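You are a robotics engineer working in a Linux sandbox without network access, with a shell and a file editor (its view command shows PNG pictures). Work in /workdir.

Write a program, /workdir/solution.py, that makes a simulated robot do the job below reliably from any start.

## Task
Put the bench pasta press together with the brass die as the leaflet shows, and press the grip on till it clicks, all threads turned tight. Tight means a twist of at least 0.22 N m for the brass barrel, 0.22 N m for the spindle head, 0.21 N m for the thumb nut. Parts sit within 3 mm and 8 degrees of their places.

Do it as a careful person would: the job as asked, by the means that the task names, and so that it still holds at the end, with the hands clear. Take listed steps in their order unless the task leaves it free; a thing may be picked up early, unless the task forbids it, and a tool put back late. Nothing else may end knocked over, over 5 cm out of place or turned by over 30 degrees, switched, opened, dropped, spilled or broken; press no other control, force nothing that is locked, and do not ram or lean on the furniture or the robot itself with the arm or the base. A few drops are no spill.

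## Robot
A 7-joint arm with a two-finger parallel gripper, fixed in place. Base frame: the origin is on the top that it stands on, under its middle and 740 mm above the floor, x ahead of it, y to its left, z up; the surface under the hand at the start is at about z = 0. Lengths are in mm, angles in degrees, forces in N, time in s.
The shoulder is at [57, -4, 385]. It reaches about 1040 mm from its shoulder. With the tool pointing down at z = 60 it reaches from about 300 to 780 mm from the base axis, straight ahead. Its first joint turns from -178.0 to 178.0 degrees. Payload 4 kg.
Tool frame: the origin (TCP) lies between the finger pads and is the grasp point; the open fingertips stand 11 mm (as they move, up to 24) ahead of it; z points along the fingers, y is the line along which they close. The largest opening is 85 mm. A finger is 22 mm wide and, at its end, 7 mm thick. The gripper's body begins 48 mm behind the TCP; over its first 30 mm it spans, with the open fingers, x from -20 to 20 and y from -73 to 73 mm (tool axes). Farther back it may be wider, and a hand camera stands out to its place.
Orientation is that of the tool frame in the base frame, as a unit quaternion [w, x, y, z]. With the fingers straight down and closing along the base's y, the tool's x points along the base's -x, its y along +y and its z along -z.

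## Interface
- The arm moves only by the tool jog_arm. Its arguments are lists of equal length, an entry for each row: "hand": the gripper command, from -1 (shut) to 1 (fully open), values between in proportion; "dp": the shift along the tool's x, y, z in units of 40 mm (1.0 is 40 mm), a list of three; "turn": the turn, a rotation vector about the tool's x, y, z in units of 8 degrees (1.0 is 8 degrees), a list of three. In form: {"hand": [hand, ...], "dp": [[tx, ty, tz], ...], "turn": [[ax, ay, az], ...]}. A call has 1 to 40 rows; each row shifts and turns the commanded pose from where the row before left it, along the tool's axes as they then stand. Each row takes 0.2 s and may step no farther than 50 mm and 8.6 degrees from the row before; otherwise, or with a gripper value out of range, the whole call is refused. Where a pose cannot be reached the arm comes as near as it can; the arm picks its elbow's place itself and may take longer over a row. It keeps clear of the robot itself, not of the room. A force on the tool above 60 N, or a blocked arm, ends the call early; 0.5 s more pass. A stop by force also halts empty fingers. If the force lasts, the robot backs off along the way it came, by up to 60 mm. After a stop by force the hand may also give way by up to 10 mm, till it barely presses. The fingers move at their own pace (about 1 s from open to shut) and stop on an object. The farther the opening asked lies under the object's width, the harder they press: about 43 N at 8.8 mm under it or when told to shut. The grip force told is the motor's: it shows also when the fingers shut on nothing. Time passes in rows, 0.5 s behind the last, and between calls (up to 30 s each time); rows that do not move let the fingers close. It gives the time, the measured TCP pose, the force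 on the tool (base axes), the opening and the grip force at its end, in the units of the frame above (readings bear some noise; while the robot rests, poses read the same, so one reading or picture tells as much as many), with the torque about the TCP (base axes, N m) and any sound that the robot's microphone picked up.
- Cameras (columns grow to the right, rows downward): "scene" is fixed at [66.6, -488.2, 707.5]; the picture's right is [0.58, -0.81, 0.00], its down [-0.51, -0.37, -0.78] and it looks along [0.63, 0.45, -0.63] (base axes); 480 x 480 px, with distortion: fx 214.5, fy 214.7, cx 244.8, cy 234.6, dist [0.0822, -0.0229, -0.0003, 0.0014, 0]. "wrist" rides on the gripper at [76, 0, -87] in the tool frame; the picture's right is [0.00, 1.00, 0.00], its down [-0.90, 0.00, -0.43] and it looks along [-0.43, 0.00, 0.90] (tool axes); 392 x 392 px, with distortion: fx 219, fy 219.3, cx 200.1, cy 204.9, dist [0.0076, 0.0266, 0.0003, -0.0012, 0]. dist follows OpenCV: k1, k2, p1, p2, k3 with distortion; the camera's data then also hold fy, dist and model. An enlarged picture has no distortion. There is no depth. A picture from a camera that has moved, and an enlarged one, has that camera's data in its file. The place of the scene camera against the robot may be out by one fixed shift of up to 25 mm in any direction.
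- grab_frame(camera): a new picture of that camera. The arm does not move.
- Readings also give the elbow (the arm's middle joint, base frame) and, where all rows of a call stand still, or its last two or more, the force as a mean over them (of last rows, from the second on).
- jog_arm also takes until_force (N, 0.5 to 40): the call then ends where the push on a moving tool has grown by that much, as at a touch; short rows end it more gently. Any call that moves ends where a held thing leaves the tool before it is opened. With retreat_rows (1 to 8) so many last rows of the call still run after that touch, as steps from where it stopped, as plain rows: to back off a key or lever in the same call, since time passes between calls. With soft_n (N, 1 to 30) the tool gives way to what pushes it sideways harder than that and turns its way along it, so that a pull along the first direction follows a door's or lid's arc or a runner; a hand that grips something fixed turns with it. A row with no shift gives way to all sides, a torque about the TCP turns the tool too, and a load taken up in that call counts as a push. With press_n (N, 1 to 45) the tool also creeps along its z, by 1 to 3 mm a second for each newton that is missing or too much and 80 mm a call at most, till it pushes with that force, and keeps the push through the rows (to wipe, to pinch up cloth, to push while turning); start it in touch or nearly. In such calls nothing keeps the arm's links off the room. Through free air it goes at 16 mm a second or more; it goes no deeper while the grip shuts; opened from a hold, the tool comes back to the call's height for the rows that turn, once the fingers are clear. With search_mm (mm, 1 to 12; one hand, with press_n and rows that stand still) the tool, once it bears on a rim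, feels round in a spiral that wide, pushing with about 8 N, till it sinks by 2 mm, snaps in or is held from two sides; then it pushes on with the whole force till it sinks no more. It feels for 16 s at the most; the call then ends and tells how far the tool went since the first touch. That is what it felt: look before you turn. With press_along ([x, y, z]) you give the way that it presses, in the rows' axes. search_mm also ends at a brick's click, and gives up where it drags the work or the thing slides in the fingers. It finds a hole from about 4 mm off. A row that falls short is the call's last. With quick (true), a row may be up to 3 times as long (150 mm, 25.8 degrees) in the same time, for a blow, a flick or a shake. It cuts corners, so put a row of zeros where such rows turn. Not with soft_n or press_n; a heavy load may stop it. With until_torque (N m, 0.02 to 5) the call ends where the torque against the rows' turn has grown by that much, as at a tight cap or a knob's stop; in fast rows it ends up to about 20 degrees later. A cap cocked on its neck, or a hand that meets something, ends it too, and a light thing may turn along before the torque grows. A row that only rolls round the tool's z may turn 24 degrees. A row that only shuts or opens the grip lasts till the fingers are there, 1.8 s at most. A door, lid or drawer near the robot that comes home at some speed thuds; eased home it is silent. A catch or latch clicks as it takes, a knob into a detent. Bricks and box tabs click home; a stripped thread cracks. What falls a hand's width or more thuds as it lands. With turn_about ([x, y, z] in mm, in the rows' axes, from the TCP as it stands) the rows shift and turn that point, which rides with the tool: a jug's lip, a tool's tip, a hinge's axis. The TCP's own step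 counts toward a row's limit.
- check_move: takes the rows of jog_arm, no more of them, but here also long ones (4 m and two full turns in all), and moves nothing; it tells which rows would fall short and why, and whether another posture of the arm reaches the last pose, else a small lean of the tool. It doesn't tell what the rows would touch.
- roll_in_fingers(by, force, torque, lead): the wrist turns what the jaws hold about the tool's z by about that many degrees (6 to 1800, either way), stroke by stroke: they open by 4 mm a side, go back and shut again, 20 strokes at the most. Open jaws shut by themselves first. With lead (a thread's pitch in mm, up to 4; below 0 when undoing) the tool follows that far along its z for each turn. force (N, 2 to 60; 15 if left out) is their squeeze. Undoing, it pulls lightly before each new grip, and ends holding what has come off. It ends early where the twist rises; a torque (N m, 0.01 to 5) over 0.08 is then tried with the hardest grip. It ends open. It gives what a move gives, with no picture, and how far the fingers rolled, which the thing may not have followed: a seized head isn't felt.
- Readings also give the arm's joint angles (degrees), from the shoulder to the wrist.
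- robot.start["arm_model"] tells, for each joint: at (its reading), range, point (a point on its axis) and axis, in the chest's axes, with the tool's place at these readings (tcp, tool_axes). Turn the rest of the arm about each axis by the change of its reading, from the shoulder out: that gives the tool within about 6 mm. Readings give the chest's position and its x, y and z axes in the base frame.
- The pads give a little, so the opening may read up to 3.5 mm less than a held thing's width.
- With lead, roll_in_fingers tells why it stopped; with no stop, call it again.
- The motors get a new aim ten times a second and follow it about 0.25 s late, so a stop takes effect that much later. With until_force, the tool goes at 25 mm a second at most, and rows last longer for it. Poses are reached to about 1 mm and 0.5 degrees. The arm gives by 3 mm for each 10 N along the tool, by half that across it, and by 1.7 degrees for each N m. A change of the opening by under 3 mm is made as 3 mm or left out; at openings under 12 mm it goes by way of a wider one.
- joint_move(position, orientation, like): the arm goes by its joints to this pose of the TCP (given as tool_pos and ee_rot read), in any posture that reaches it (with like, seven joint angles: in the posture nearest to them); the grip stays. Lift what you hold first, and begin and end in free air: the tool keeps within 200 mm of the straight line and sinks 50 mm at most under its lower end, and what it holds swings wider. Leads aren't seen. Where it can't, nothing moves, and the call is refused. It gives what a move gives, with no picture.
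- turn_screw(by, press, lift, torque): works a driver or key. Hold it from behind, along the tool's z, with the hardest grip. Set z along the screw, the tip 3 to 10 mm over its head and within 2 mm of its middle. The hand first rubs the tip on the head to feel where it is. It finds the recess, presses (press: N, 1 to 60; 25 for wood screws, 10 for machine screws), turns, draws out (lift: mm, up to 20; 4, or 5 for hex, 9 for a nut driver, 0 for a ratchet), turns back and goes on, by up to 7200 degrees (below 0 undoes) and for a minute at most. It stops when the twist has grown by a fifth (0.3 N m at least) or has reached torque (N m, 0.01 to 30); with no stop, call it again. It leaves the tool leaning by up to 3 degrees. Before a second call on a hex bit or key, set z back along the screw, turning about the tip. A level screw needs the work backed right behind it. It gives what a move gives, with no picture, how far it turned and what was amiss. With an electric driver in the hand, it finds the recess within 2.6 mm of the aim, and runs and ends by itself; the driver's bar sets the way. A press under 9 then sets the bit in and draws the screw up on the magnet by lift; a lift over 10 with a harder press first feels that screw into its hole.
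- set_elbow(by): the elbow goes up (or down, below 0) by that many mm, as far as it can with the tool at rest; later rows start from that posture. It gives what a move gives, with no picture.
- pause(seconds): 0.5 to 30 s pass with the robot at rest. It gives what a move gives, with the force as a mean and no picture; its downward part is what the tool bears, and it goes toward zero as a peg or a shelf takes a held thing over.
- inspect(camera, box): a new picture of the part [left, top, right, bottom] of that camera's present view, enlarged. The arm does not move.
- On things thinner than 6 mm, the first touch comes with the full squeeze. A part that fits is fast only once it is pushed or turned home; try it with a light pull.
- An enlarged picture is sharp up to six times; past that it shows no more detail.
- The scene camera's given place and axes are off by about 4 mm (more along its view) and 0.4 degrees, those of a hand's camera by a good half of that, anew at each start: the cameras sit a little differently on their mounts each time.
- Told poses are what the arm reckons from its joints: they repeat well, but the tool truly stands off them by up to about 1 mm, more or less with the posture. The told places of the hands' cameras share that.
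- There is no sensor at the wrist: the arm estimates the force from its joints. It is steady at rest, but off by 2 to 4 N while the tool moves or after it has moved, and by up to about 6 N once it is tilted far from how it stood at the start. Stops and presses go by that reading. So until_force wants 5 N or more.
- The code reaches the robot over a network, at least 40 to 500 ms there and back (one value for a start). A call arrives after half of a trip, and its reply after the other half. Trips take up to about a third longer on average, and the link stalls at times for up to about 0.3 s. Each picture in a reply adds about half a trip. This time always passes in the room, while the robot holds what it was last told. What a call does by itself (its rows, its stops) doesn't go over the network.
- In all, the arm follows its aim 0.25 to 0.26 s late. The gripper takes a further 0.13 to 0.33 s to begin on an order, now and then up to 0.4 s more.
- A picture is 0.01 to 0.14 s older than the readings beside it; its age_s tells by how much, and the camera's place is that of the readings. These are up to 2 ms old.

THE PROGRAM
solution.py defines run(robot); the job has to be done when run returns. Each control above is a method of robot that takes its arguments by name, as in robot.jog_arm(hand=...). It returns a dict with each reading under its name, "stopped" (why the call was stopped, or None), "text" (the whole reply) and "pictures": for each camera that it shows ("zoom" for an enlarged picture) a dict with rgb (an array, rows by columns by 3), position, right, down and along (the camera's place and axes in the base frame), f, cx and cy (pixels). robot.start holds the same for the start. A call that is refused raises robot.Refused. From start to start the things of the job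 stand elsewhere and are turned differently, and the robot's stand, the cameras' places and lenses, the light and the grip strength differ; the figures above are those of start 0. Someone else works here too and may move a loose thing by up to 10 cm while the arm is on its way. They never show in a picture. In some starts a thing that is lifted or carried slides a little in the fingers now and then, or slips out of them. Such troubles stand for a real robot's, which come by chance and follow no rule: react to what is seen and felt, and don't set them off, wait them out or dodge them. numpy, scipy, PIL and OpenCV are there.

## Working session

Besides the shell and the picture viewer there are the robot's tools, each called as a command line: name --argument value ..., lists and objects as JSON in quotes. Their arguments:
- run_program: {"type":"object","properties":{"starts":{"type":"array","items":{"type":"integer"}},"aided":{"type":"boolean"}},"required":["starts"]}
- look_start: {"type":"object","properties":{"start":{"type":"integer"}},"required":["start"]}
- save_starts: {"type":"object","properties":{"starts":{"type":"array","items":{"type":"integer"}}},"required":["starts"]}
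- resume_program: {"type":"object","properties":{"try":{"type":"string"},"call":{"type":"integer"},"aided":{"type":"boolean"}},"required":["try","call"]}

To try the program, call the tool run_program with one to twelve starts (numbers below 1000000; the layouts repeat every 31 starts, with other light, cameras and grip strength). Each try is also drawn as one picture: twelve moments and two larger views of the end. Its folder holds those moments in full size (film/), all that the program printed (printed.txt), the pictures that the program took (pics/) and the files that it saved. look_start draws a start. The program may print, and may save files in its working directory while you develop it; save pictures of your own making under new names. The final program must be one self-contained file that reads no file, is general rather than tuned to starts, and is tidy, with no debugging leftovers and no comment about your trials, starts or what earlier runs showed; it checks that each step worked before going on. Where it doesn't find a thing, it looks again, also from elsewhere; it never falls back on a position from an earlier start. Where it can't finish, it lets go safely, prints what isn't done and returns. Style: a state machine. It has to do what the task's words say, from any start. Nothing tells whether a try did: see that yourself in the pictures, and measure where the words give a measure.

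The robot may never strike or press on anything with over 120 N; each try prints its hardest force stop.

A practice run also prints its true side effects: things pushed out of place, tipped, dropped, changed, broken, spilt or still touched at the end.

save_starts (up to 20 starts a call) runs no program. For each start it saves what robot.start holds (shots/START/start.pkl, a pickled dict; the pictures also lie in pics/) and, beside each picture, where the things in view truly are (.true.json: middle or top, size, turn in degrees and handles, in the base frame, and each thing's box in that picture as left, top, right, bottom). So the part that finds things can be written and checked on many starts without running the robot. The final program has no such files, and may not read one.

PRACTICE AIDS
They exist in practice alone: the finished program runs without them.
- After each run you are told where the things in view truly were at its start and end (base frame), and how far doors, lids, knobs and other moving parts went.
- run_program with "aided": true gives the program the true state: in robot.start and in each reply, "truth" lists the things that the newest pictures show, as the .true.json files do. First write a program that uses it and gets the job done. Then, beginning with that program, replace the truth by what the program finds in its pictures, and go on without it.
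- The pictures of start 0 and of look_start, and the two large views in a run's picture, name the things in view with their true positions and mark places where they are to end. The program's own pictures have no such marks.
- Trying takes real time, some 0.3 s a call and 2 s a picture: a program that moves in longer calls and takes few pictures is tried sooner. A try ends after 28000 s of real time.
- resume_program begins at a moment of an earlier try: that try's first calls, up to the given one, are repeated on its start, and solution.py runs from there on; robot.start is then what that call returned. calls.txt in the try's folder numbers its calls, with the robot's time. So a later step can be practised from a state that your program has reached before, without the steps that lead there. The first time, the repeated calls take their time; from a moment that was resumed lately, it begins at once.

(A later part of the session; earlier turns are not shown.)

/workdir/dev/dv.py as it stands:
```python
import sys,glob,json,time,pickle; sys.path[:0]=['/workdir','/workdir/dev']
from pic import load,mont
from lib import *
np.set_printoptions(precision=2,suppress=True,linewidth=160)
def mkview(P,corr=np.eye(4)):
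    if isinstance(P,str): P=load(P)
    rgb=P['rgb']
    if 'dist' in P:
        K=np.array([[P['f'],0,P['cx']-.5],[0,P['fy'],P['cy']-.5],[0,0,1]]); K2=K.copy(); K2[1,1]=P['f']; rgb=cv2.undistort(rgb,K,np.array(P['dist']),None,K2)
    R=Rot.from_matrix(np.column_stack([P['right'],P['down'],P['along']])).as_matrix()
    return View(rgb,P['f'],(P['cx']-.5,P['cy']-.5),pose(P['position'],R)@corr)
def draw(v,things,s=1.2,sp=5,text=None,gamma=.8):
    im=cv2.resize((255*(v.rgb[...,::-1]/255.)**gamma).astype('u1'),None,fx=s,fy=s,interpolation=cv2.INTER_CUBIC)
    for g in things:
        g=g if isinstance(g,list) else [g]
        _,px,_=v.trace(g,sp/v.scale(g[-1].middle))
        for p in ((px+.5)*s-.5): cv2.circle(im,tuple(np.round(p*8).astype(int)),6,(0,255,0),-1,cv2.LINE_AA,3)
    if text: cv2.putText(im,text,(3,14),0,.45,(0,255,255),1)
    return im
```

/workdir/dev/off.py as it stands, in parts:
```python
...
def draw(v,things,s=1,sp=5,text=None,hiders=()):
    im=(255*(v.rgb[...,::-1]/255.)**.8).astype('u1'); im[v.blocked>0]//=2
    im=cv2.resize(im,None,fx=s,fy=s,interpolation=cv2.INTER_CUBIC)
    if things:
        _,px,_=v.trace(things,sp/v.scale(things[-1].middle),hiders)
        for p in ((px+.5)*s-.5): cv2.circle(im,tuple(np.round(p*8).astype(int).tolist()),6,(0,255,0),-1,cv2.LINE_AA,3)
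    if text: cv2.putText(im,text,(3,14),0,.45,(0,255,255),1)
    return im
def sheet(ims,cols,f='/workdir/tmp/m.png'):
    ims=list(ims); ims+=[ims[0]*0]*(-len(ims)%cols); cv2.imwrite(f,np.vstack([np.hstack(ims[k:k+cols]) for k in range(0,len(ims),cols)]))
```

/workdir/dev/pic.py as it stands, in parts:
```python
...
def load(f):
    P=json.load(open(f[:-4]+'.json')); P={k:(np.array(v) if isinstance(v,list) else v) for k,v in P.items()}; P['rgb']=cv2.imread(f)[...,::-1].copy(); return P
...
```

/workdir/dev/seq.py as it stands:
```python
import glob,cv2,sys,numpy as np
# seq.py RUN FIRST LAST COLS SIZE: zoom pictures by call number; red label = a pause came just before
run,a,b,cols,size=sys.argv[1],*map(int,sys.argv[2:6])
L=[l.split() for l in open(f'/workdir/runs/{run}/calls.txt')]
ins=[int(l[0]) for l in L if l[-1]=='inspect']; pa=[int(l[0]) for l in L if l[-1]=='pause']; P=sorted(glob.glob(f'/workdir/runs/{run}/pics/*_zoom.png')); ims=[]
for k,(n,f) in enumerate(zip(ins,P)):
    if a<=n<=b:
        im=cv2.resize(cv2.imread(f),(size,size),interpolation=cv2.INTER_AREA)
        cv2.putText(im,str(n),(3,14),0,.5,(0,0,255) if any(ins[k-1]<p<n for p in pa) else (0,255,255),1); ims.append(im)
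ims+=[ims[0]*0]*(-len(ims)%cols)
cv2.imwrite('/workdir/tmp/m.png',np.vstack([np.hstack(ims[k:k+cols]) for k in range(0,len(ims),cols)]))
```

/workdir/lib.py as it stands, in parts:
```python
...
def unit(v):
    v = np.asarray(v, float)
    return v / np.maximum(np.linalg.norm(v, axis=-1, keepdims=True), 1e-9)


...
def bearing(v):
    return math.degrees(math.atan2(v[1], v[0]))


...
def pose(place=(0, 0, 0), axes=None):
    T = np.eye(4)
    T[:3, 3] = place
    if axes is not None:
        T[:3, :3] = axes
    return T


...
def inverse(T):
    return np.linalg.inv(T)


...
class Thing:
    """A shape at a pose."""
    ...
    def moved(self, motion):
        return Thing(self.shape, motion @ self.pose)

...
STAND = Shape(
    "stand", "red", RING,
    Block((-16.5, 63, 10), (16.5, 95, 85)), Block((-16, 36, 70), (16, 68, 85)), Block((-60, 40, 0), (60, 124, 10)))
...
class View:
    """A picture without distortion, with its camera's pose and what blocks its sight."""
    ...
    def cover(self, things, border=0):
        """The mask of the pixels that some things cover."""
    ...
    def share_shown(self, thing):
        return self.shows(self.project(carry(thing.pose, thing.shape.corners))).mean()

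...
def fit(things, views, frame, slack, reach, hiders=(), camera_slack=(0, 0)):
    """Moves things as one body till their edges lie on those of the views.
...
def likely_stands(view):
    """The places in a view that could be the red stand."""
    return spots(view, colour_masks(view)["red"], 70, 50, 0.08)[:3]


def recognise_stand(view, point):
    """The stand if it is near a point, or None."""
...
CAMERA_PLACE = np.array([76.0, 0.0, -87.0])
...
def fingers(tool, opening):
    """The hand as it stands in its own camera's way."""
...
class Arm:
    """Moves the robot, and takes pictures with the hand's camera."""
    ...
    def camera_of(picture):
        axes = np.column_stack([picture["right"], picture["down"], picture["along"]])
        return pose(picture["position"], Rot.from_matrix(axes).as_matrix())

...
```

View /workdir/tmp/m.png

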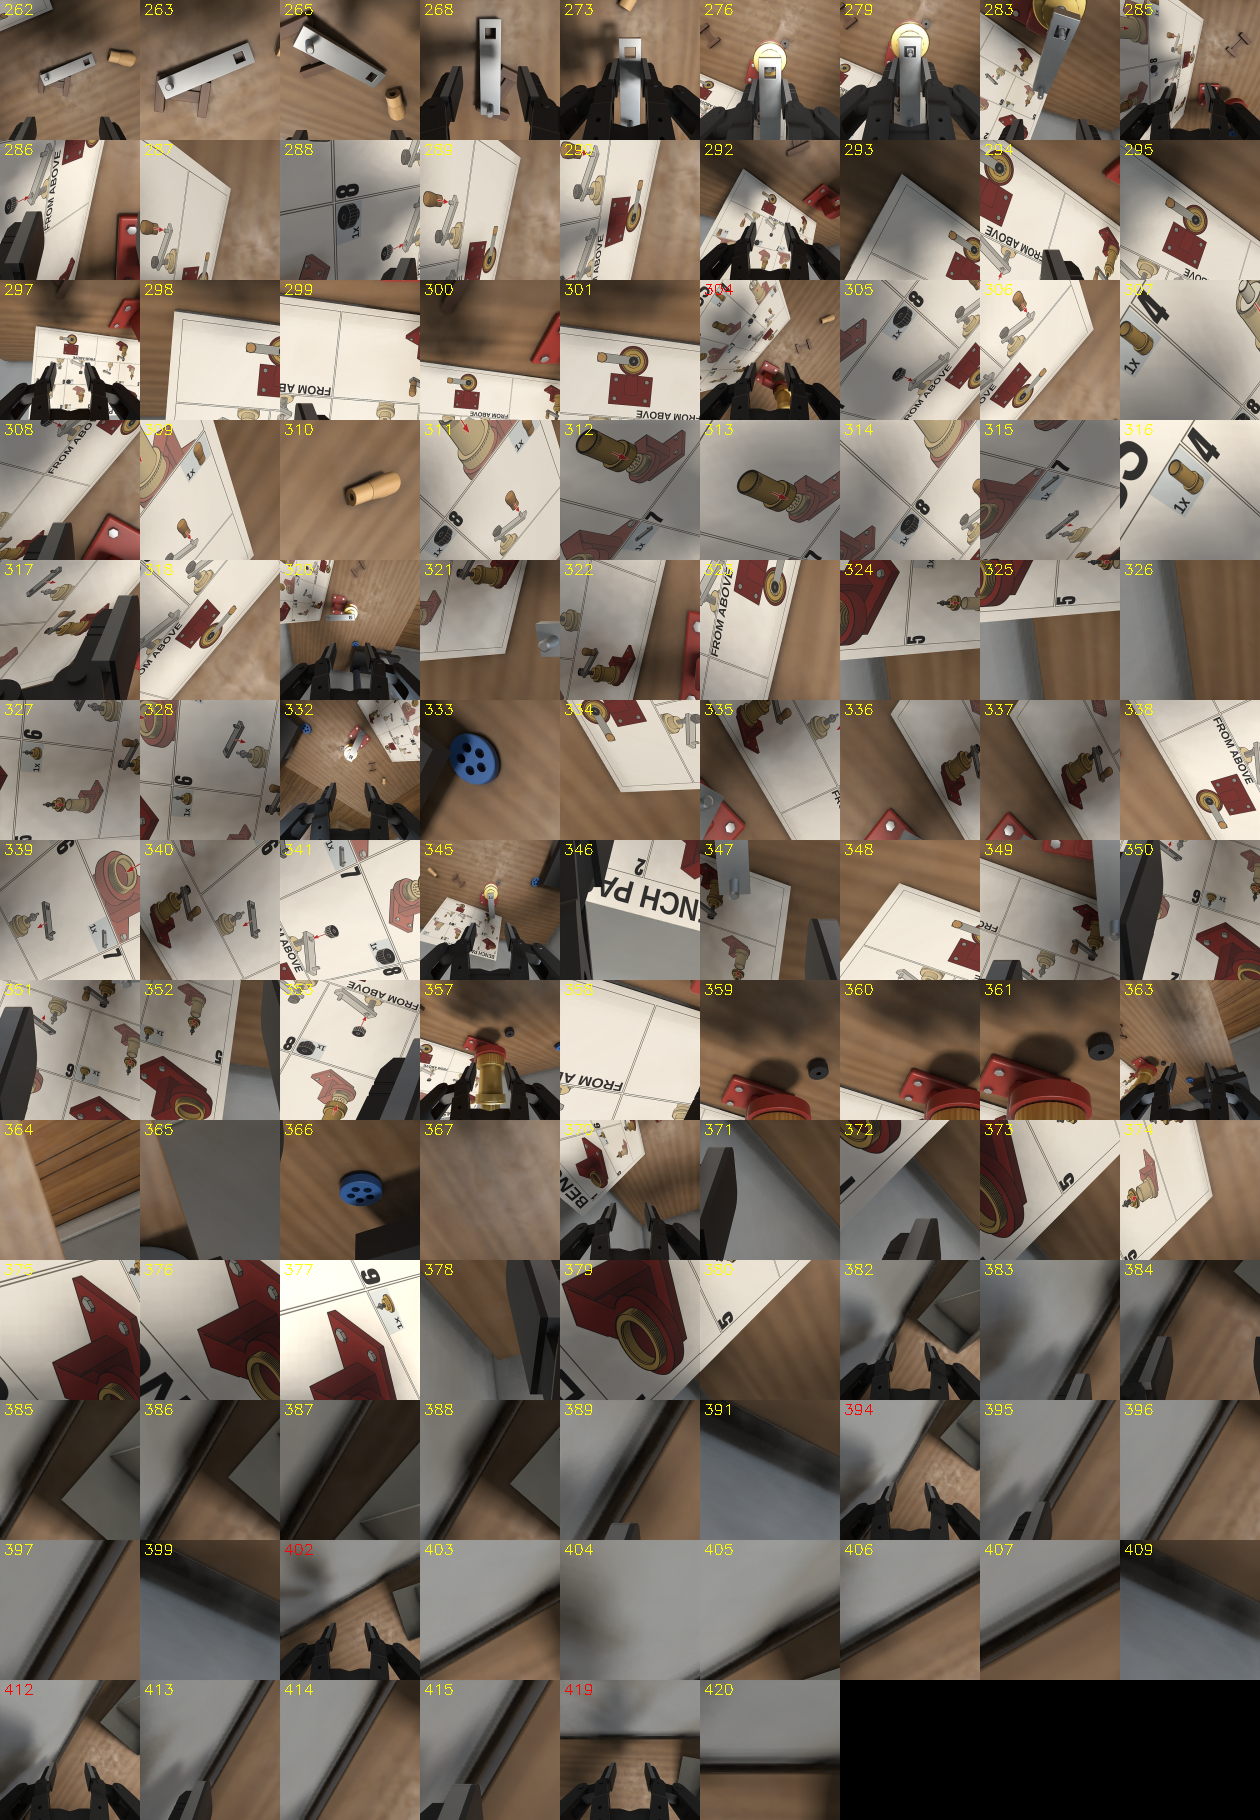

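```bash
cd /workdir; cat src/50_arm.py; sed -n 1,164p src/45_space.py
```

```text
# ---------------------------------------------------------------- the arm itself

import time  #D
np.set_printoptions(precision=1,suppress=True,linewidth=250)  #D
def log(*a):  #D
    with open('log.txt','a') as f: print(*a,file=f)  #D
KNOWN=('text','t','tool_pos','ee_rot','wrist_force','torque','opening','grip_force','joint angles','elbow',"joints allow a turn about the tool's z of",'chest position','chest axes','truth','pictures','mean force')  #D
COUNT=[0,0]  #D
SEEN=[]  #D
class Setback(Exception):
    """A step did not go as planned."""


class Refusal(Setback):
    """The robot would not take an order."""


class Arm:
    """Moves the robot, and takes pictures with the hand's camera."""

    ROW_TIME = 0.2

    def __init__(self, robot):
        self.robot = robot
        self.reading = robot.start
        self.model = Kinematics(robot.start)
        self.asked_opening = WIDEST
        self.aim = self.tool
        self.lens = robot.start["pictures"]["wrist"]
        self.told_mount = inverse(self.tool) @ self.camera_of(self.lens)
        self.mount_error = np.eye(4)
        self.heard = ""

    @staticmethod
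    def camera_of(picture):
        axes = np.column_stack([picture["right"], picture["down"], picture["along"]])
        return pose(picture["position"], Rot.from_matrix(axes).as_matrix())

    @property
    def tool(self):
        w, x, y, z = self.reading["ee_rot"]
        return pose(self.reading["tool_pos"], Rot.from_quat([x, y, z, w]).as_matrix())

    @property
    def joints(self):
        return np.array(self.reading["joint angles"])

    @property
    def opening(self):
        return self.reading["opening"]

    @property
    def mount(self):
        """The camera's pose in the tool frame."""
        return self.told_mount @ self.mount_error

    def call(self, control, **arguments):
        """Runs one of the robot's controls; gives the reason why it was stopped, if it was."""
        try:
            self.reading = getattr(self.robot, control)(**arguments)
        except self.robot.Refused as refusal:
            log('REFUSED',COUNT[0],control,refusal,np.round(self.joints).astype(int).tolist(),np.round(arguments.get('like',[])).astype(int).tolist(),np.round(arguments.get('position',[])),self.reading['tool_pos'])  #D
            raise Refusal(f"{control} was refused: {refusal}") from refusal
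        COUNT[0]+=1; log('>>',COUNT[0],control,{k:v for k,v in arguments.items() if k not in('hand','dp','turn','like','position','orientation','press_along')},len(arguments.get('dp',[])),self.reading['t'],self.reading['tool_pos'],self.reading['wrist_force'],self.reading['torque'][2],self.reading['opening'],np.round(self.joints).astype(int).tolist(),{k:str(v)[:110] for k,v in self.reading.items() if k not in KNOWN and v is not None and not k.startswith('stopped in')})  #D
        self.heard += str(self.reading.get("heard") or "")
        return self.reading["stopped"] or next((line for line in self.reading if line.startswith("out of reach")), None)

    def jog(self, steps, **options):
        """Runs rows, each given as a shift in mm and a rotation vector in degrees along the tool's axes."""
        steps = np.reshape(steps, (-1, 6))
        hand = float(np.clip(2 * self.asked_opening / WIDEST - 1, -1, 1))
        for first in range(0, len(steps), 40):
            rows = steps[first:first + 40]
            stopped = self.call("jog_arm", hand=[hand] * len(rows), dp=(rows[:, :3] / 40).tolist(),
                                turn=(rows[:, 3:] / 8).tolist(), **options)
            if stopped or "press_n" in options:
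                self.aim = self.tool
            else:
                for row in rows:
                    self.aim = self.aim @ twist(row)
            if stopped:
                return stopped
        return None

    def glide(self, goal, speed=100.0, **options):
        """Goes to a tool pose in a straight line."""
        change = inverse(self.aim) @ goal
        swing = Rot.from_matrix(change[:3, :3]).as_rotvec(degrees=True)
        far, wide = gap(self.aim, goal)
        count = max(1, math.ceil(far / (speed * self.ROW_TIME)), math.ceil(wide / 6))
        steps = [np.append(change[:3, 3] @ Rot.from_rotvec(swing * k / count, degrees=True).as_matrix(), swing) / count
                 for k in range(count)]
        return self.jog(steps, **options)

    def set_opening(self, opening):
        self.asked_opening = float(np.clip(opening, 0, WIDEST))
        self.jog(np.zeros((3, 6)))

    def swing(self, q):
        """Goes by the joints to a posture; tells whether the robot found a way."""
        goal = self.model.tools(q[None])[0]
        x, y, z, w = Rot.from_matrix(goal[:3, :3]).as_quat().tolist()
        try:
            stopped = self.call("joint_move", position=goal[:3, 3].tolist(), orientation=[w, x, y, z], like=q.tolist())
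        except Refusal:
            return False
        self.aim = self.tool if stopped else goal
        if stopped:
            raise Setback(f"the arm was stopped on its way: {stopped}")
        return True

    def trail(self, q):
        """Leads the tool by rows along the way that a joint move to the posture q would give it."""
        path = np.linspace(self.joints, q, 100)
        tools, steps, at, last = self.model.tools(path), [], self.aim, 0
        for k in range(1, len(path)):
            ahead = min(k + 1, len(path) - 1)
            far, wide = gap(at, tools[ahead])
            if k == ahead or far > 38 or wide > 7.5 or np.abs(path[ahead] - path[last]).max() > 9:
                change = inverse(at) @ tools[k]
                steps.append(np.append(change[:3, 3], Rot.from_matrix(change[:3, :3]).as_rotvec(degrees=True)))
                at, last = tools[k], k
        stopped = self.jog(steps)
        if stopped:
            raise Setback(f"the arm was stopped on its way: {stopped}")

    def advance(self, q, halvings=2):
        """Goes to a posture; where the robot finds no way it does so by halves, and in the end by rows."""
        if self.swing(q):
            return
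        if halvings:
            self.advance((self.joints + q) / 2, halvings - 1)
            self.advance(q, halvings - 1)
        else:
            self.trail(q)
            if np.abs(self.joints - q).max() > 8:
                self.swing(q)

    def follow(self, stops):
        """Passes through postures, in legs that keep the tool near a straight line; tells whether the arm kept to them."""
        start = self.joints
        for stop in stops:
            for legs in range(1, 9):
                path = self.model.forward(np.linspace(start, stop, 8 * legs + 1))[0]
                pieces = [path[8 * k:8 * k + 9] for k in range(legs)]
                if all(np.linalg.norm(p - np.linspace(p[0], p[-1], 9), axis=1).max() < 120
                       and p[:, 2].min() > min(p[0, 2], p[-1, 2]) - 25 for p in pieces):
                    break
            for q in np.linspace(start, stop, legs + 1)[1:]:
                self.advance(q)
                if np.abs(self.joints - q).max() > 25:
                    return False
            start = stop
        return True

    def rewind(self, tool, posture):
        """Turns the hand round its own axis to a pose, and brings the arm back to a posture like the given one."""
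        legs = math.ceil(np.abs(self.joints - posture)[:6].max() / 13 + 0.01)
        q = np.linspace(self.joints, posture, legs + 1)[1:]
        axes = [axes_from(tool[:3, 2], R[:, 0]) for R in self.model.forward(q)[1][:-1]] + [tool[:3, :3]]
        for via, R in zip(self.model.polish(q, tool[:3, 3], np.array(axes))[0], axes):
            if not self.swing(via):
                self.glide(pose(tool[:3, 3], R))

    def stroke(self, angle, **options):
        """Turns what lies between the jaws and lets go of it; gives the reason why it ended early, if it did."""
        stopped = self.call("roll_in_fingers", by=angle, force=25, **options)
        self.aim, self.asked_opening = self.tool, self.opening
        return stopped

    def picture(self, point=None, radius=None):
        """A view from the hand's camera: all that it sees, or enlarged round a point."""
        size = np.array(self.lens["rgb"].shape[1::-1])
        middle, half = size / 2, size.min() / 2 - 1
        if point is not None:
            local = carry(inverse(self.tool @ self.mount), point)
            scale = self.lens["f"] / max(local[2], 30)
            half = np.clip(radius * scale, size.min() / 12, half)
            middle = np.clip([self.lens["cx"], self.lens["cy"]] + scale * local[:2], half, size - 1 - half)
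        box = [int(round(v)) for v in (*(middle - half), *(middle + half))]
        reply = self.robot.inspect(camera="wrist", box=box)
        shot = reply["pictures"]["zoom"]
        view = View(shot["rgb"], shot["f"], (shot["cx"] - 0.5, shot["cy"] - 0.5), self.camera_of(shot) @ self.mount_error)
        view.blocked = view.cover([fingers(self.tool, self.opening)], border=round(2 + shot["f"] / 150))
        COUNT[0]+=1; COUNT[1]+=1; view.n=COUNT[0]; view.tool=self.tool; view.opening=self.opening; view.truth={t['name']:t for t in reply.get('truth',[])}; SEEN.append(view); del SEEN[:-8]  #D
        return view


# ---------------------------------------------------------------- the room that the arm needs

WIDEST = 85.0
PAD_LENGTH = 37.5
PAD_WIDTH = 22.0
LIMB_RADIUS = 55.0
CAMERA_PLACE = np.array([76.0, 0.0, -87.0])


def fingertip(opening):
    """How far the fingertips stand ahead of the TCP at an opening."""
    return math.sqrt(57.15 ** 2 - (opening / 2 - 5.1) ** 2) - 32.8


@cache
def hand_balls(opening):
    """Balls (x, y, z, radius) that fill out the hand and its cameras, in the tool frame."""
    y, tip = opening / 2, fingertip(opening)
    elbow = (57 + opening / 14, -64 - opening / 3.5)
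    fourfold = [((x, y + 3.5, tip - 3), (x, y + 3.5, tip - 34), 3.5) for x in (2.7, 8)] + [
        ((2, y + 8, tip - 11), (2, y + 8, tip - 40), 6),
        ((9, y + 7.6, tip - 43), (9, y + 25, tip - 49), 7),
        ((8, y + 25, tip - 49), (8, *elbow), 7.5),
        ((13, y + 6, tip - 55), (13, 12.7, -80), 7.5),
        ((6, 10, -62), (6, 28, -84), 15)]
    rods = [(np.multiply(a, m), np.multiply(b, m), r) for a, b, r in fourfold
            for m in ((1, 1, 1), (1, -1, 1), (-1, 1, 1), (-1, -1, 1))]
    rods += [((0, 0, -128), (0, 0, -240), 41), ((0, 0, -250), (0, 0, -310), 50),
             ((-25, 0, -112), (25, 0, -112), 16), ((-42, -7, -95), (-42, 7, -95), 16), ((-42, 0, -110), (-42, 0, -112), 19),
             ((78, -10, -99), (78, 10, -99), 21), ((50, 0, -115), (52, 0, -115), 14), ((58, -32, -152), (58, 32, -152), 21)]
    return np.vstack([np.column_stack([np.linspace(a, b, n), np.full(n, r)]) for a, b, r in rods
                      for n in [math.ceil(math.dist(a, b) / max(1.1 * r, 8)) + 1]])


def fingers(tool, opening):
    """The hand as it stands in its own camera's way."""
    y, tip = opening / 2, fingertip(opening)
    knuckle, elbow = np.array([y + 7.6, tip - 47.2]), np.array([57 + opening / 14, -64 - opening / 3.5])
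    solids = [Block((-20, -32, -100), (20, 32, -50))]
    for side in (-1, 1):
        solids += [Block((-11, side * y, tip - PAD_LENGTH), (11, side * (y + 7), tip)),
                   Block((-8, side * (y + 2), tip - 45), (8, side * (y + 14), tip - 6)),
                   Link(knuckle * [side, 1], (side * 12.7, -80), 19.5, 6.5),
                   Link(knuckle * [side, 1], (knuckle + [18, -2]) * [side, 1], 15, 8),
                   Link((knuckle + [18, -2]) * [side, 1], elbow * [side, 1], 15, 8)]
    return Thing(Shape("fingers", "black", *solids), tool)


def clearance(centres, radii, things, within=30.0):
    """For each set of balls, the least room to some things, counted up to `within`."""
    room = np.full(len(centres), within)
    for thing in things:
        room = np.minimum(room, (thing.distance(centres, within + radii) - radii).min(1))
    return room


def place_balls(tools, balls):
    return balls[:, :3] @ tools[:, :3, :3].transpose(0, 2, 1) + tools[:, None, :3, 3]


def hand_room(tools, opening, things, table=True):
    """For each tool pose, the hand's least room to some things and to the table."""
    balls = hand_balls(opening)
    centres = place_balls(np.reshape(tools, (-1, 4, 4)), balls)
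    room = clearance(centres, balls[:, 3], things)
    leeway = np.where(balls[:, 3] < 6.5, 1.5, -3.0)
    return np.minimum(room, (centres[..., 2] - balls[:, 3] + leeway).min(1)) if table else room


def limb_centres(model, q):
    """For each posture, the centres of balls that fill out the elbow and the forearm."""
    joints = model.forward(q)[2]
    return np.stack([joints[:, a] + s * (joints[:, b] - joints[:, a])
                     for a, b, shares in ((1, 3, (0.5, 0.75)), (3, 5, np.linspace(0, 1, 7))) for s in shares], 1)


def arm_room(model, q, things):
    """For each posture, the least room round the elbow and the forearm."""
    centres = limb_centres(model, q)
    return np.minimum(clearance(centres, LIMB_RADIUS, things), centres[..., 2].min(1) - LIMB_RADIUS)


def self_room(model, q):
    """For each posture, about how much room the hand has to the upper arm."""
    p, R, joints, _ = model.forward(q)
    centres = p[:, None] + np.array([[0, 0, 20], [0, 0, -100], [55, 0, -110], [0, 0, -220]]) @ R.transpose(0, 2, 1)
    link = joints[:, 3, None] - joints[:, 1, None]
    offset = centres - joints[:, 1, None]
    share = np.clip((offset * link).sum(2) / (link ** 2).sum(2), 0, 1)
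    return np.linalg.norm(offset - share[..., None] * link, axis=2).min(1) - 110


class Router:
    """Finds ways through joint space that keep the arm and what it holds off the things about."""

    ROOM = 25.0

    def __init__(self, model, things, opening, held=None):
        self.model, self.things = model, things
        self.balls = hand_balls(opening)
        if held is not None:
            skin = carry(held.pose, held.shape.corners[::3])
            self.balls = np.vstack([self.balls, np.column_stack([skin, np.full(len(skin), 3.0)])])

    def tool_room(self, tools):
        """For each tool pose, the least room round the hand and what it holds."""
        centres, radii = place_balls(tools, self.balls), self.balls[:, 3]
        return np.minimum(clearance(centres, radii, self.things), (centres[..., 2] - radii).min(1))

    def rooms(self, q):
        """For each posture, the room that hand and arm have to each of the things, to the table and to each other."""
        columns = [np.minimum(self_room(self.model, q), 30)]
        for centres, radii in ((place_balls(self.model.tools(q), self.balls), self.balls[:, 3]),
                               (limb_centres(self.model, q), LIMB_RADIUS)):
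            columns += [clearance(centres, radii, [thing]) for thing in self.things]
            columns.append(np.minimum((centres[..., 2] - radii).min(1), 30))
        return np.column_stack(columns)

    def clear(self, a, b):
        """Whether the straight way from a to b is free; next to its ends it may be as tight as they are."""
        q = np.linspace(a, b, int(np.abs(b - a).max() / 2) + 3)
        rooms, marks = self.rooms(q), place_balls(self.model.tools(q), np.array([Z * 0, CAMERA_PLACE]))
        way = np.append(0, np.cumsum(np.linalg.norm(np.diff(marks, axis=0), axis=2).max(1)))[:, None]
        need = np.minimum(rooms[0] + 0.1 * way, rooms[-1] + 0.1 * (way[-1] - way)) - 2
        return bool(np.all(rooms >= np.minimum(need, self.ROOM)))

    def step_out(self, q, far=60.0):
        """The posture a short way from q that gives the most room and height, with the hand turned alike; or None."""
        p, R = self.model.forward(q[None])[:2]
        ways = np.array([Z, -R[0, :, 2], *(unit(heading(side) + Z * rise) for rise in (2, 0.6, 0) for side in range(0, 360, 45))])
        steps, good = self.model.polish(np.tile(q, (len(ways), 1)), p + far * ways, R, 6)
        good &= (self.model.margin(steps).min(1) > 1) & (np.abs(steps - q).max(1) < 45)
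        merits = self.rooms(steps).sum(1) + 25 * ways[:, 2] - 10 * self.model.strain(steps)
        return next((steps[k] for k in np.argsort(-merits) if good[k] and self.clear(q, steps[k])), None)

    def shortened(self, stops):
        """The stops after the first that can't be left out of a free way."""
        kept, at = [], 0
        while at < len(stops) - 1:
            at = next((k for k in range(len(stops) - 1, at + 1, -1) if self.clear(stops[at], stops[k])), at + 1)
            kept.append(stops[at])
        return kept

    def route(self, a, b):
        """The postures to pass on the way from a to b, or None."""
        if self.rooms(b[None]).min() < 1.5:
            return None
        if self.clear(a, b):
            return [b]
        outs, ins = [a], [b]
        for _ in range(5):
            for chain, other in ((outs, ins), (ins, outs)):
                step = self.step_out(chain[-1])
                if step is not None:
                    chain.append(step)
                    if self.clear(step, other[-1]):
                        return self.shortened(outs + ins[::-1])
        for shoulder, elbow in ((10, 75), (0, 50)):
            stops = [outs[-1], *(np.array([q[0], shoulder, 0, elbow, *q[4:]]) for q in (outs[-1], ins[-1])), ins[-1]]
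            if all(self.clear(p, q) for p, q in zip(stops, stops[1:])):
                return self.shortened(outs + stops[1:3] + ins[::-1])
        return None
```

```bash
cd /workdir; cat dev/off.py; cat dev/t_leaf.py; cat src/30_fit.py; python - <<'EOF'
L=[l.split() for l in open('/workdir/runs/060_start226/calls.txt')]
print(' '.join(f"{l[0]}:{l[-1][:4]}" for l in L[:60]))
import pickle
D=pickle.load(open('/workdir/data/leaflets.pkl','rb')); print(type(D), len(D)); 
print(list(D.items())[:3] if isinstance(D,dict) else D[:2])
EOF
python dev/seq.py 060_start226 1 50 9 140
```

```text
import sys,glob,pickle,time; sys.path[:0]=['/workdir','/workdir/dev']
import lib
from lib import *
lib.log=lambda *a:None
np.set_printoptions(precision=1,suppress=True,linewidth=200)
SH={s.name:s for s in vars(lib).values() if isinstance(s,Shape)}
def dbg(run): return (glob.glob(f'/workdir/data/b*/{run}/dbg')+glob.glob(f'/workdir/runs/{run}/dbg'))[0]
class Fake:
    Refused=RuntimeError
    def __init__(s,start): s.start=start
def ck(run,n,state='*'):
    d=dbg(run); first=pickle.load(open(d+'/000_ck_FIND_STAND.pkl','rb')); c=pickle.load(open(glob.glob(f'{d}/{n:03d}_ck_{state}.pkl')[0],'rb'))
    j=Job(Fake(first['start'])); a=j.arm; b=j.bench
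    for k in ('fixtures','mounted','loose'): setattr(b,k,{SH[s]:Thing(SH[s],p) for s,p in c[k].items()})
    b.upset={SH[s] for s in c['upset']}; j.secured={SH[s] for s in c['secured']}
    j.held=c['held'] and Thing(SH[c['held'][0]],c['held'][1])
    for k,v in c["job"].items(): setattr(j,k,v)
    for k,v in c['arm'].items(): setattr(a,k,v)
    setq(j,c['joints'],a.asked_opening if not j.held else j.held_width); return j
def setq(j,q,opening=None):
    a=j.arm; T=j.model.tools(np.array([q],float))[0]; x,y,z,w=Rot.from_matrix(T[:3,:3]).as_quat()
    a.reading=dict(a.reading); a.reading.update({'joint angles':list(q),'tool_pos':list(T[:3,3]),'ee_rot':[w,x,y,z]}); a.aim=T
    if opening is not None: a.reading['opening']=opening
def shot(f):
    d=pickle.load(open(f,'rb')); rgb=cv2.imdecode(d['png'],1); v=View(rgb,d['focal'],d['centre'],d['camera']); v.blocked=np.unpackbits(d['blocked'])[:rgb.shape[0]*rgb.shape[1]].reshape(rgb.shape[:2]).copy()
    v.tool=d['tool']; v.opening=d['opening']; d['view']=v
    for k in ('things','world'): d[k]=[Thing(SH[s],p) for s,p in d[k]]
    if d['held']: d['width']=d['held'][2]; d['held']=Thing(SH[d['held'][0]],d['held'][1])
    return d
def draw(v,things,s=1,sp=5,text=None,hiders=()):
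    im=(255*(v.rgb[...,::-1]/255.)**.8).astype('u1'); im[v.blocked>0]//=2
    im=cv2.resize(im,None,fx=s,fy=s,interpolation=cv2.INTER_CUBIC)
    if things:
        _,px,_=v.trace(things,sp/v.scale(things[-1].middle),hiders)
        for p in ((px+.5)*s-.5): cv2.circle(im,tuple(np.round(p*8).astype(int).tolist()),6,(0,255,0),-1,cv2.LINE_AA,3)
    if text: cv2.putText(im,text,(3,14),0,.45,(0,255,255),1)
    return im
def sheet(ims,cols,f='/workdir/tmp/m.png'):
    ims=list(ims); ims+=[ims[0]*0]*(-len(ims)%cols); cv2.imwrite(f,np.vstack([np.hstack(ims[k:k+cols]) for k in range(0,len(ims),cols)]))


def run(robot):
    job = Job(robot); JOB[:] = [job]
    job.find_stand(); job.calibrate()
    arm, bench = job.arm, job.bench
    stand = bench.stand
    q, _ = job.model.postures([pose(stand.place + Z * 470, stand.pose[:3, :3] @ turn(Z, 90 + side) @ DOWN) for side in (0,)])
    job.travel(q, job.model.effort(q, arm.joints))
    leaflet = bench.fixtures[LEAFLET] = recognise_leaflet([arm.picture()], stand)
    n = -leaflet.pose[:3, 1]; up = leaflet.pose[:3, 2]
    tools = []
    for far in (280, 320, 360):
        for tilt in (0, 10, 20):
            for roll in (0, 180):
                look = unit(-n - Z * math.tan(math.radians(tilt)))
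                cam = pose(leaflet.middle - look * far, axes_from(look, leaflet.pose[:3, 0]) @ turn(Z, roll))
                tools.append(cam @ inverse(arm.mount))
    q, index = job.model.postures(np.array(tools))
    job.travel(q, job.model.strain(q) + index / 20)
    out = np.zeros((915, 1260, 3), 'u1')
    for i in range(3):
        for j in range(4):
            x0, z0 = -210 + 105 * j, 305 - 305 / 3 * i
            v = arm.picture(carry(leaflet.pose, np.array([x0 + 52, 0, z0 - 51])), 70)
            g = np.stack(np.meshgrid(x0 + np.arange(315) / 3, z0 - np.arange(305) / 3), -1)
            px = v.project(carry(leaflet.pose, np.dstack([g[..., 0], 0 * g[..., 0], g[..., 1]]))).astype('f4')
            out[305 * i:305 * i + 305, 315 * j:315 * j + 315] = cv2.remap(np.ascontiguousarray(v.rgb[..., ::-1]), px, None, cv2.INTER_CUBIC)
    cv2.imwrite('leaflet.png', out)
# ---------------------------------------------------------------- measuring in pictures

class View:
    """A picture without distortion, with its camera's pose and what blocks its sight."""

    def __init__(self, rgb, focal, centre, camera):
        self.rgb, self.focal, self.centre, self.camera = rgb, focal, np.array(centre, float), camera
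        self.lab = cv2.cvtColor(rgb.astype(np.float32) / 255, cv2.COLOR_RGB2Lab) * np.float32([1, 1.5, 1.5])
        self.blocked = np.zeros(rgb.shape[:2], np.uint8)
        self._slopes = {}

    @property
    def eye(self):
        return self.camera[:3, 3]

    def project(self, points):
        local = carry(inverse(self.camera), points)
        return self.centre + self.focal * local[..., :2] / np.maximum(local[..., 2:], 1.0)

    def on_level(self, pixels, height):
        """Where the rays through some pixels meet a level plane."""
        flat = (np.asarray(pixels, float) - self.centre) / self.focal
        rays = flat @ self.camera[:3, :2].T + self.camera[:3, 2]
        return self.eye + rays * (height - self.eye[2]) / np.minimum(rays[..., 2:], -0.05)

    def scale(self, point):
        """Pixels per mm at a point."""
        return self.focal / max((point - self.eye) @ self.camera[:3, 2], 1.0)

    def in_front(self, hull, near=20.0):
        """Points that span the piece of a convex body that lies before the camera."""
        depth = (hull - self.eye) @ self.camera[:3, 2] - near
        ahead = depth > 0
        share = depth[ahead, None] / (depth[ahead, None] - depth[~ahead])
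        cuts = hull[ahead, None] + share[..., None] * (hull[~ahead] - hull[ahead, None])
        return np.vstack([hull[ahead], cuts.reshape(-1, 3)])

    def cover(self, things, border=0):
        """The mask of the pixels that some things cover."""
        mask = np.zeros(self.rgb.shape[:2], np.uint8)
        for thing in things:
            for hull in (carry(thing.pose, hull) for hull in thing.shape.hulls):
                pixels = self.project(self.in_front(hull))
                if len(pixels):
                    cv2.fillConvexPoly(mask, cv2.convexHull(np.round(pixels).astype(np.int32)), 1)
        return cv2.dilate(mask, np.ones((2 * border + 1,) * 2, np.uint8))

    def shows(self, pixels, mask=0):
        """Which of some pixels lie in the picture, with nothing in their way and outside a mask."""
        limit = np.array(self.blocked.shape[::-1]) - 3
        cells = np.clip(np.round(pixels), 0, limit).astype(int)
        return np.all((pixels > 2) & (pixels < limit), axis=1) & ((self.blocked | mask)[cells[:, 1], cells[:, 0]] == 0)

    def share_shown(self, thing):
        return self.shows(self.project(carry(thing.pose, thing.shape.corners))).mean()

    def slopes(self, blur):
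        """The colour gradients along x and y, in units of the picture's usual gradient."""
        if blur not in self._slopes:
            smooth = cv2.GaussianBlur(self.lab, (0, 0), blur)
            dx, dy = cv2.Scharr(smooth, -1, 1, 0) / 32, cv2.Scharr(smooth, -1, 0, 1) / 32
            usual = np.percentile(np.sqrt((dx ** 2 + dy ** 2).sum(2)), 40) + 0.05
            self._slopes[blur] = dx / usual, dy / usual
        return self._slopes[blur]

    def trace(self, things, spacing, hiders=()):
        """The things' visible edge points, their pixels and their normals in the picture."""
        points, tangents = outline(things, self.eye, spacing, hiders)
        pixels = self.project(points)
        along = unit(self.project(points + 0.1 * tangents) - pixels)
        shown = self.shows(pixels)
        return points[shown], pixels[shown], (along[:, ::-1] * [1, -1])[shown]

    def edges_across(self, pixels, normals, reach, blur):
        """Offsets and strengths (0 to 1) of the edges that cross each pixel's normal."""
        offsets = np.arange(-reach - 1, reach + 2, dtype=float)
        at = (pixels[:, None] + offsets[:, None] * normals[:, None]).astype(np.float32)
        dx, dy = (cv2.remap(d, at, None, cv2.INTER_CUBIC) for d in self.slopes(blur))
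        nx, ny = normals.T[..., None, None]
        across, along = np.linalg.norm(dx * nx + dy * ny, axis=2), np.linalg.norm(dx * ny - dy * nx, axis=2)
        left, mid, right = across[:, :-2], across[:, 1:-1], across[:, 2:]
        peak = (mid > left) & (mid >= right)
        clear = np.maximum(mid - 1.5 * along[:, 1:-1] - 1, 0)
        shift = 0.5 * (right - left) / np.maximum(2 * mid - left - right, 1e-6)
        return offsets[1:-1] + peak * shift, peak * clear / (clear + 2)


def edge_rows(view, things, frame, hiders, width):
    """For one view: how each edge point moves with the things and with the camera, and the edges near it, in mm."""
    scale = view.scale(frame[:3, 3])
    spacing = max(5 / scale, 0.7 * width)
    points, pixels, normals = view.trace(things, spacing, hiders)
    if not len(points):
        return None
    local = carry(inverse(view.camera), points)
    pull = np.column_stack([normals, -(normals * local[:, :2]).sum(1) / local[:, 2]])
    pull *= view.focal / local[:, 2:] / scale
    in_frame = pull @ view.camera[:3, :3].T @ frame[:3, :3]
    rows = np.hstack([in_frame, np.radians(np.cross(carry(inverse(frame), points), in_frame)),
                      -pull, -np.radians(np.cross(local, pull))])
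    width_px = max(width * scale, 0.8)
    blur = 1.0 if width_px < 4 else 2.0
    offsets, strengths = view.edges_across(pixels, normals, math.ceil(3 * width_px), blur)
    return rows, offsets / scale, strengths, width_px / scale, spacing * len(rows)


@dataclass
class Fit:
    """The motion that lays things on their edges, the camera's own correction, and the share found of the edges' length."""

    motion: np.ndarray
    camera: np.ndarray
    score: float = 0.0
    length: float = 0.0

    @property
    def evidence(self):
        return (self.score - 0.4) * self.length


def fit(things, views, frame, slack, reach, hiders=(), camera_slack=(0, 0)):
    """Moves things as one body till their edges lie on those of the views.

    `slack` gives the likely shifts and turns along the axes of `frame`; `reach` how far off the edges may be.
    """
    give = np.maximum(np.concatenate([slack, np.repeat(camera_slack, 3)]), 1e-4)
    stiffness = np.diag(1 / give ** 2)
    finest = max(0.2, 0.8 / max(view.scale(frame[:3, 3]) for view in views))
    rounds = max(1, math.ceil(math.log(max(reach / finest, 1), 1.7)))
    result, total = Fit(np.eye(4), np.eye(4)), np.zeros(12)
    for width in [*np.geomspace(max(reach, finest), finest, rounds + 1), finest]:
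        moved, pivot = [thing.moved(result.motion) for thing in things], result.motion @ frame
        data = [edge_rows(view, moved, pivot, hiders, width) for view in views]
        data = [d for d in data if d is not None]
        if sum(len(d[0]) for d in data) < 12:
            return Fit(np.eye(4), np.eye(4))
        step = np.zeros(12)
        for _ in range(6):
            A, b, found = stiffness.copy(), -stiffness @ total, []
            for rows, offsets, strengths, sigma, _ in data:
                weights = strengths * np.exp(-0.5 * ((offsets - (rows @ step)[:, None]) / sigma) ** 2)
                found.append(np.minimum(weights.max(1) * 3, 1))
                weights /= (weights.sum(1, keepdims=True) + 0.15) * len(rows) / 100 * max(sigma, 0.3) ** 2
                A += rows.T @ (rows * weights.sum(1, keepdims=True))
                b += rows.T @ (weights * offsets).sum(1)
            step = np.linalg.solve(A, b)
        total += step
        result = Fit(pivot @ twist(step[:6]) @ inverse(frame), result.camera @ twist(step[6:]),
                     float(np.concatenate(found).mean()), sum(d[4] for d in data))
        for view in views:
            view.camera = view.camera @ twist(step[6:])
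    return result


1:insp 2:insp 3:join 4:insp 5:join 6:insp 7:join 8:insp 9:join 10:insp 11:join 12:insp 13:join 14:insp 15:insp 16:insp 17:insp 18:insp 19:insp 20:insp 21:insp 22:insp 23:insp 24:insp 25:insp 26:insp 27:insp 28:insp 29:insp 30:insp 31:insp 32:insp 33:join 34:join 35:insp 36:insp 37:insp 38:insp 39:insp 40:insp 41:insp 42:insp 43:insp 44:insp 45:insp 46:join 47:join 48:join 49:insp 50:insp 51:insp 52:insp 53:insp 54:insp 55:insp 56:insp 57:insp 58:insp 59:insp 60:insp
<class 'dict'> 17
[(0, array([[ 8.77617582e-01,  4.19258953e-01,  2.32399032e-01,
         4.85732802e+02],
       [-4.79361429e-01,  7.67581633e-01,  4.25477447e-01,
         1.72255214e+02],
       [ 6.24324055e-10, -4.84809620e-01,  8.74619707e-01,
         9.69619353e-01],
       [ 0.00000000e+00,  0.00000000e+00,  0.00000000e+00,
         1.00000000e+00]])), (1, array([[ 9.97328461e-01,  6.38888075e-02,  3.54141483e-02,
         3.63481251e+02],
       [-7.30475299e-02,  8.72283127e-01,  4.83514431e-01,
         4.78955502e+02],
       [-3.60385593e-09, -4.84809619e-01,  8.74619708e-01,
         9.69619199e-01],
       [ 0.00000000e+00,  0.00000000e+00,  0.00000000e+00,
         1.00000000e+00]])), (2, array([[ 9.91371480e-01, -1.14647225e-01, -6.35499937e-02,
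         3.46511757e+02],
       [ 1.31082371e-01,  8.67073034e-01,  4.80626431e-01,
         4.38710812e+02],
       [-6.40918117e-10, -4.84809620e-01,  8.74619707e-01,
         9.69619380e-01],
       [ 0.00000000e+00,  0.00000000e+00,  0.00000000e+00,
         1.00000000e+00]]))]
```

View /workdir/tmp/m.png

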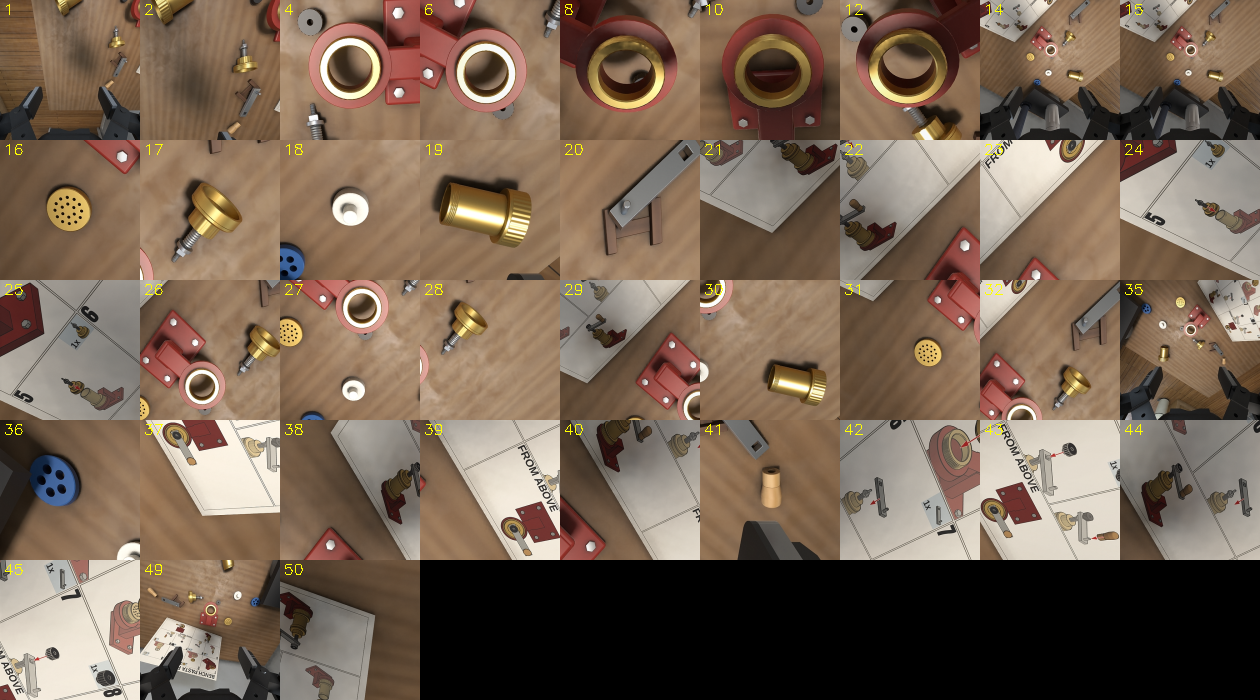

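```bash
cd /workdir; cat > dev/zv.py <<'EOF'
"""views of a final-build try, by call number"""
import sys; sys.path[:0]=['/workdir/dev']
from off import *
import json
def views(run,upto=None):
    d=(glob.glob(f'/workdir/runs/{run}')+glob.glob(f'/workdir/data/b*/{run}'))[0]
    L=[l.split() for l in open(f'{d}/calls.txt')]; ins=[int(l[0]) for l in L if l[-1]=='inspect']
    P=sorted(glob.glob(f'{d}/pics/*_zoom.png')); out={}
    w=json.load(open(f'{d}/pics/000_wrist.json'))
    for n,f in list(zip(ins,P))[:upto]:
        s=json.load(open(f[:-3]+'json')); v=View(cv2.imread(f)[...,::-1].copy(),s['f'],(s['cx']-.5,s['cy']-.5),Arm.camera_of(s))
        along=unit([-.43,0,.9]); mount=pose(CAMERA_PLACE,np.column_stack([Y,np.cross(along,Y),along]))
        v.tool=v.camera@inverse(mount); v.blocked=v.cover([fingers(v.tool,85)],border=round(2+s['f']/150)); out[n]=v
    return out
EOF
cat > tmp/r226.py <<'EOF'
import sys; sys.path[:0]=['/workdir/dev']
from zv import *
V=views('060_start226',10)
pts=likely_stands(V[1]); print(pts)
st=recognise_stand(V[2],pts[0]); print(st.place,bearing(st.pose[:3,0]), 'shown',V[2].share_shown(st))
r=fit([st],[V[2]],pose(st.middle),[8,8,0,0,0,8],5); print(r.score,r.length)
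cal=[V[k] for k in (4,6,8,10,12)]
ims=[draw(V[1],[st]),draw(V[2],[st])]
res=fit([st],cal,pose(st.place+Z*90),[8,8,0,0,0,3],5,camera_slack=(3,.4)); s2=st.moved(res.motion); print('cal',res.score,res.length,s2.place,bearing(s2.pose[:3,0]))
ims+=[draw(v,[s2]) for v in cal[:4]]
sheet(ims,3)
V=views('060_start226',10); cal=[V[k] for k in (4,6,8,10,12)]
t=Thing(STAND,pose([390,300,0])); res=fit([t],cal,pose(t.place+Z*90),[8,8,0,0,0,3],5,camera_slack=(3,.4)); print('true',res.score,res.length,t.moved(res.motion).place)
EOF
python tmp/r226.py
```

```text
[[371.6 294.3  50. ]]
[393.5 298.8  -0. ] 112.77543157642941 shown 0.11363636363636363
0.5943369243733695 346.4272366374134
cal 0.6579351364268792 7568.591291475238 [390.8 300.2  -0. ] 116.00027758145983
true 0.7359191004684599 7832.463979652602 [390.8 300.2  -0. ]
```

View /workdir/tmp/m.png

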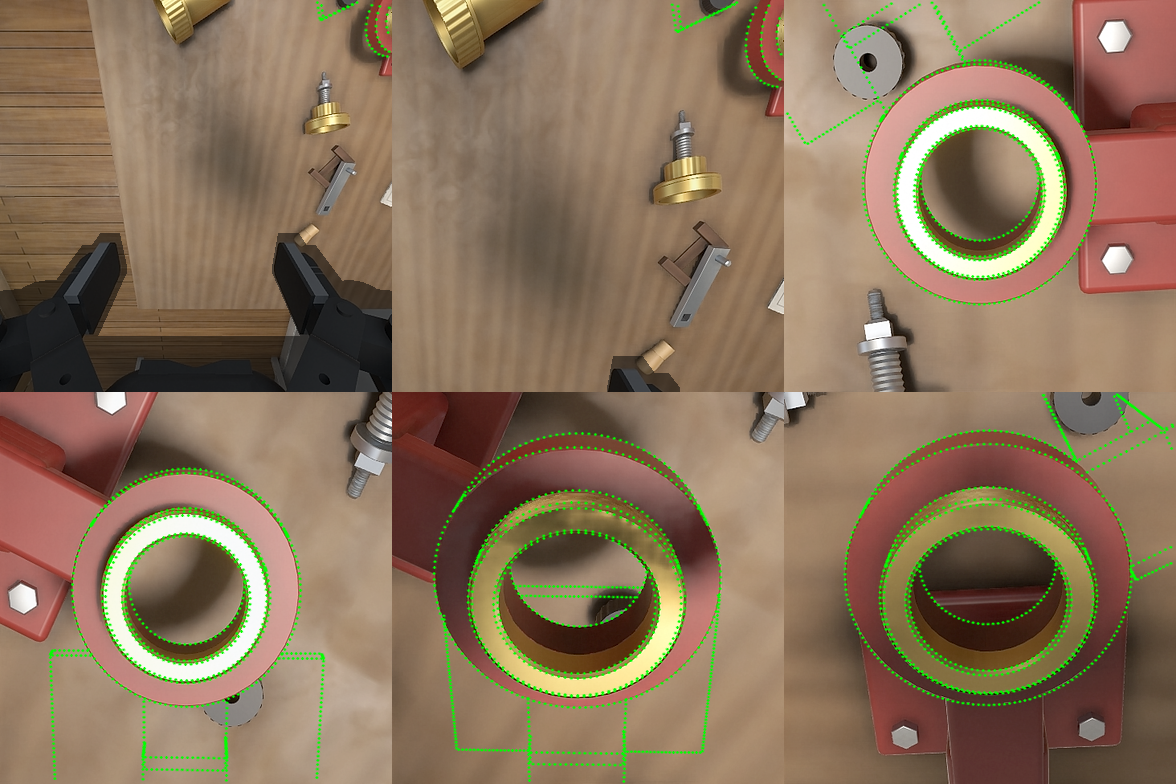

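```bash
cd /workdir; for b in 046 049 052 054 057 058 059 060; do echo $b $(ls -d runs/${b}_*/pics/001_zoom.png 2>/dev/null | wc -l); done; cat dev/lay.py | head -30; grep -h SETBACK runs/*/log.txt data/b*/*/log.txt 2>/dev/null | grep -i "go on\|stopped\|blocked\|stand" | sort | uniq -c | sort -rn | head -20
```

```text
046 12
049 12
052 6
054 12
057 12
058 6
059 12
060 12
from dv import *
ST={0:(417,6,-45),1:(389,300,0),2:(390,251,0),3:(441,249,0),4:(489,-63,-45),5:(388,300,0),6:(339,304,0),7:(500,74,-135),8:(391,298,0),9:(390,297,0),10:(388,301,0),11:(250,-340,-90),12:(576,147,-135),13:(392,201,0),14:(67,487,45),16:(388,202,0),17:(421,-138,-45),18:(459,146,180),19:(392,249,0),20:(345,8,-45),21:(486,-66,-45),22:(390,300,0),23:(486,-62,-45),24:(455,-31,-45),25:(417,6,-45),27:(391,301,0),28:(288,302,0),30:(512,192,180)}
def stand(k): x,y,a=ST[k]; return Thing(STAND,pose([x,y,0],turn(Z,a)))
def truth(k):
    th={}
    for c in ('scene','wrist'):
        for t in json.load(open(f'/workdir/shots/{k}/pics/000_{c}.true.json'))['things']: th[t['name']]=t
    return th
def startview(k):
    s=pickle.load(open(f'/workdir/shots/{k}/start.pkl','rb')); v=mkview(f'/workdir/shots/{k}/pics/000_wrist.png')
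    w,x,y,z=s['ee_rot']; T=pose(s['tool_pos'],Rot.from_quat([x,y,z,w]).as_matrix())
    v.blocked=v.cover([fingers(T,85)],4)|cv2.dilate((v.rgb.sum(2)==0).astype('u1'),np.ones((5,5)))
    return v
    119 SETBACK the arm was stopped on its way: the held thing left the tool; the commanded pose is now the measured one
      8 SETBACK the piston did not go on
      6 SETBACK the brass barrel did not go on
      4 SETBACK the thumb nut did not go on
      4 SETBACK the brass die did not go on
      4 SETBACK the arm was stopped on its way: the force on the tool passed its limit at 60 N (the readings are from after the stop); the commanded pose is now the measured one
      2 SETBACK the wooden grip did not go on
      2 SETBACK the arm was stopped on its way: the force on the tool passed its limit at 72 N (the readings are from after the stop); the commanded pose is now the measured one
      2 SETBACK the arm was stopped on its way: the force on the tool passed its limit at 69 N (the readings are from after the stop); the commanded pose is now the measured one
      2 SETBACK the arm was stopped on its way: the arm was blocked (hand on something outside); the commanded pose is now the measured one
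```

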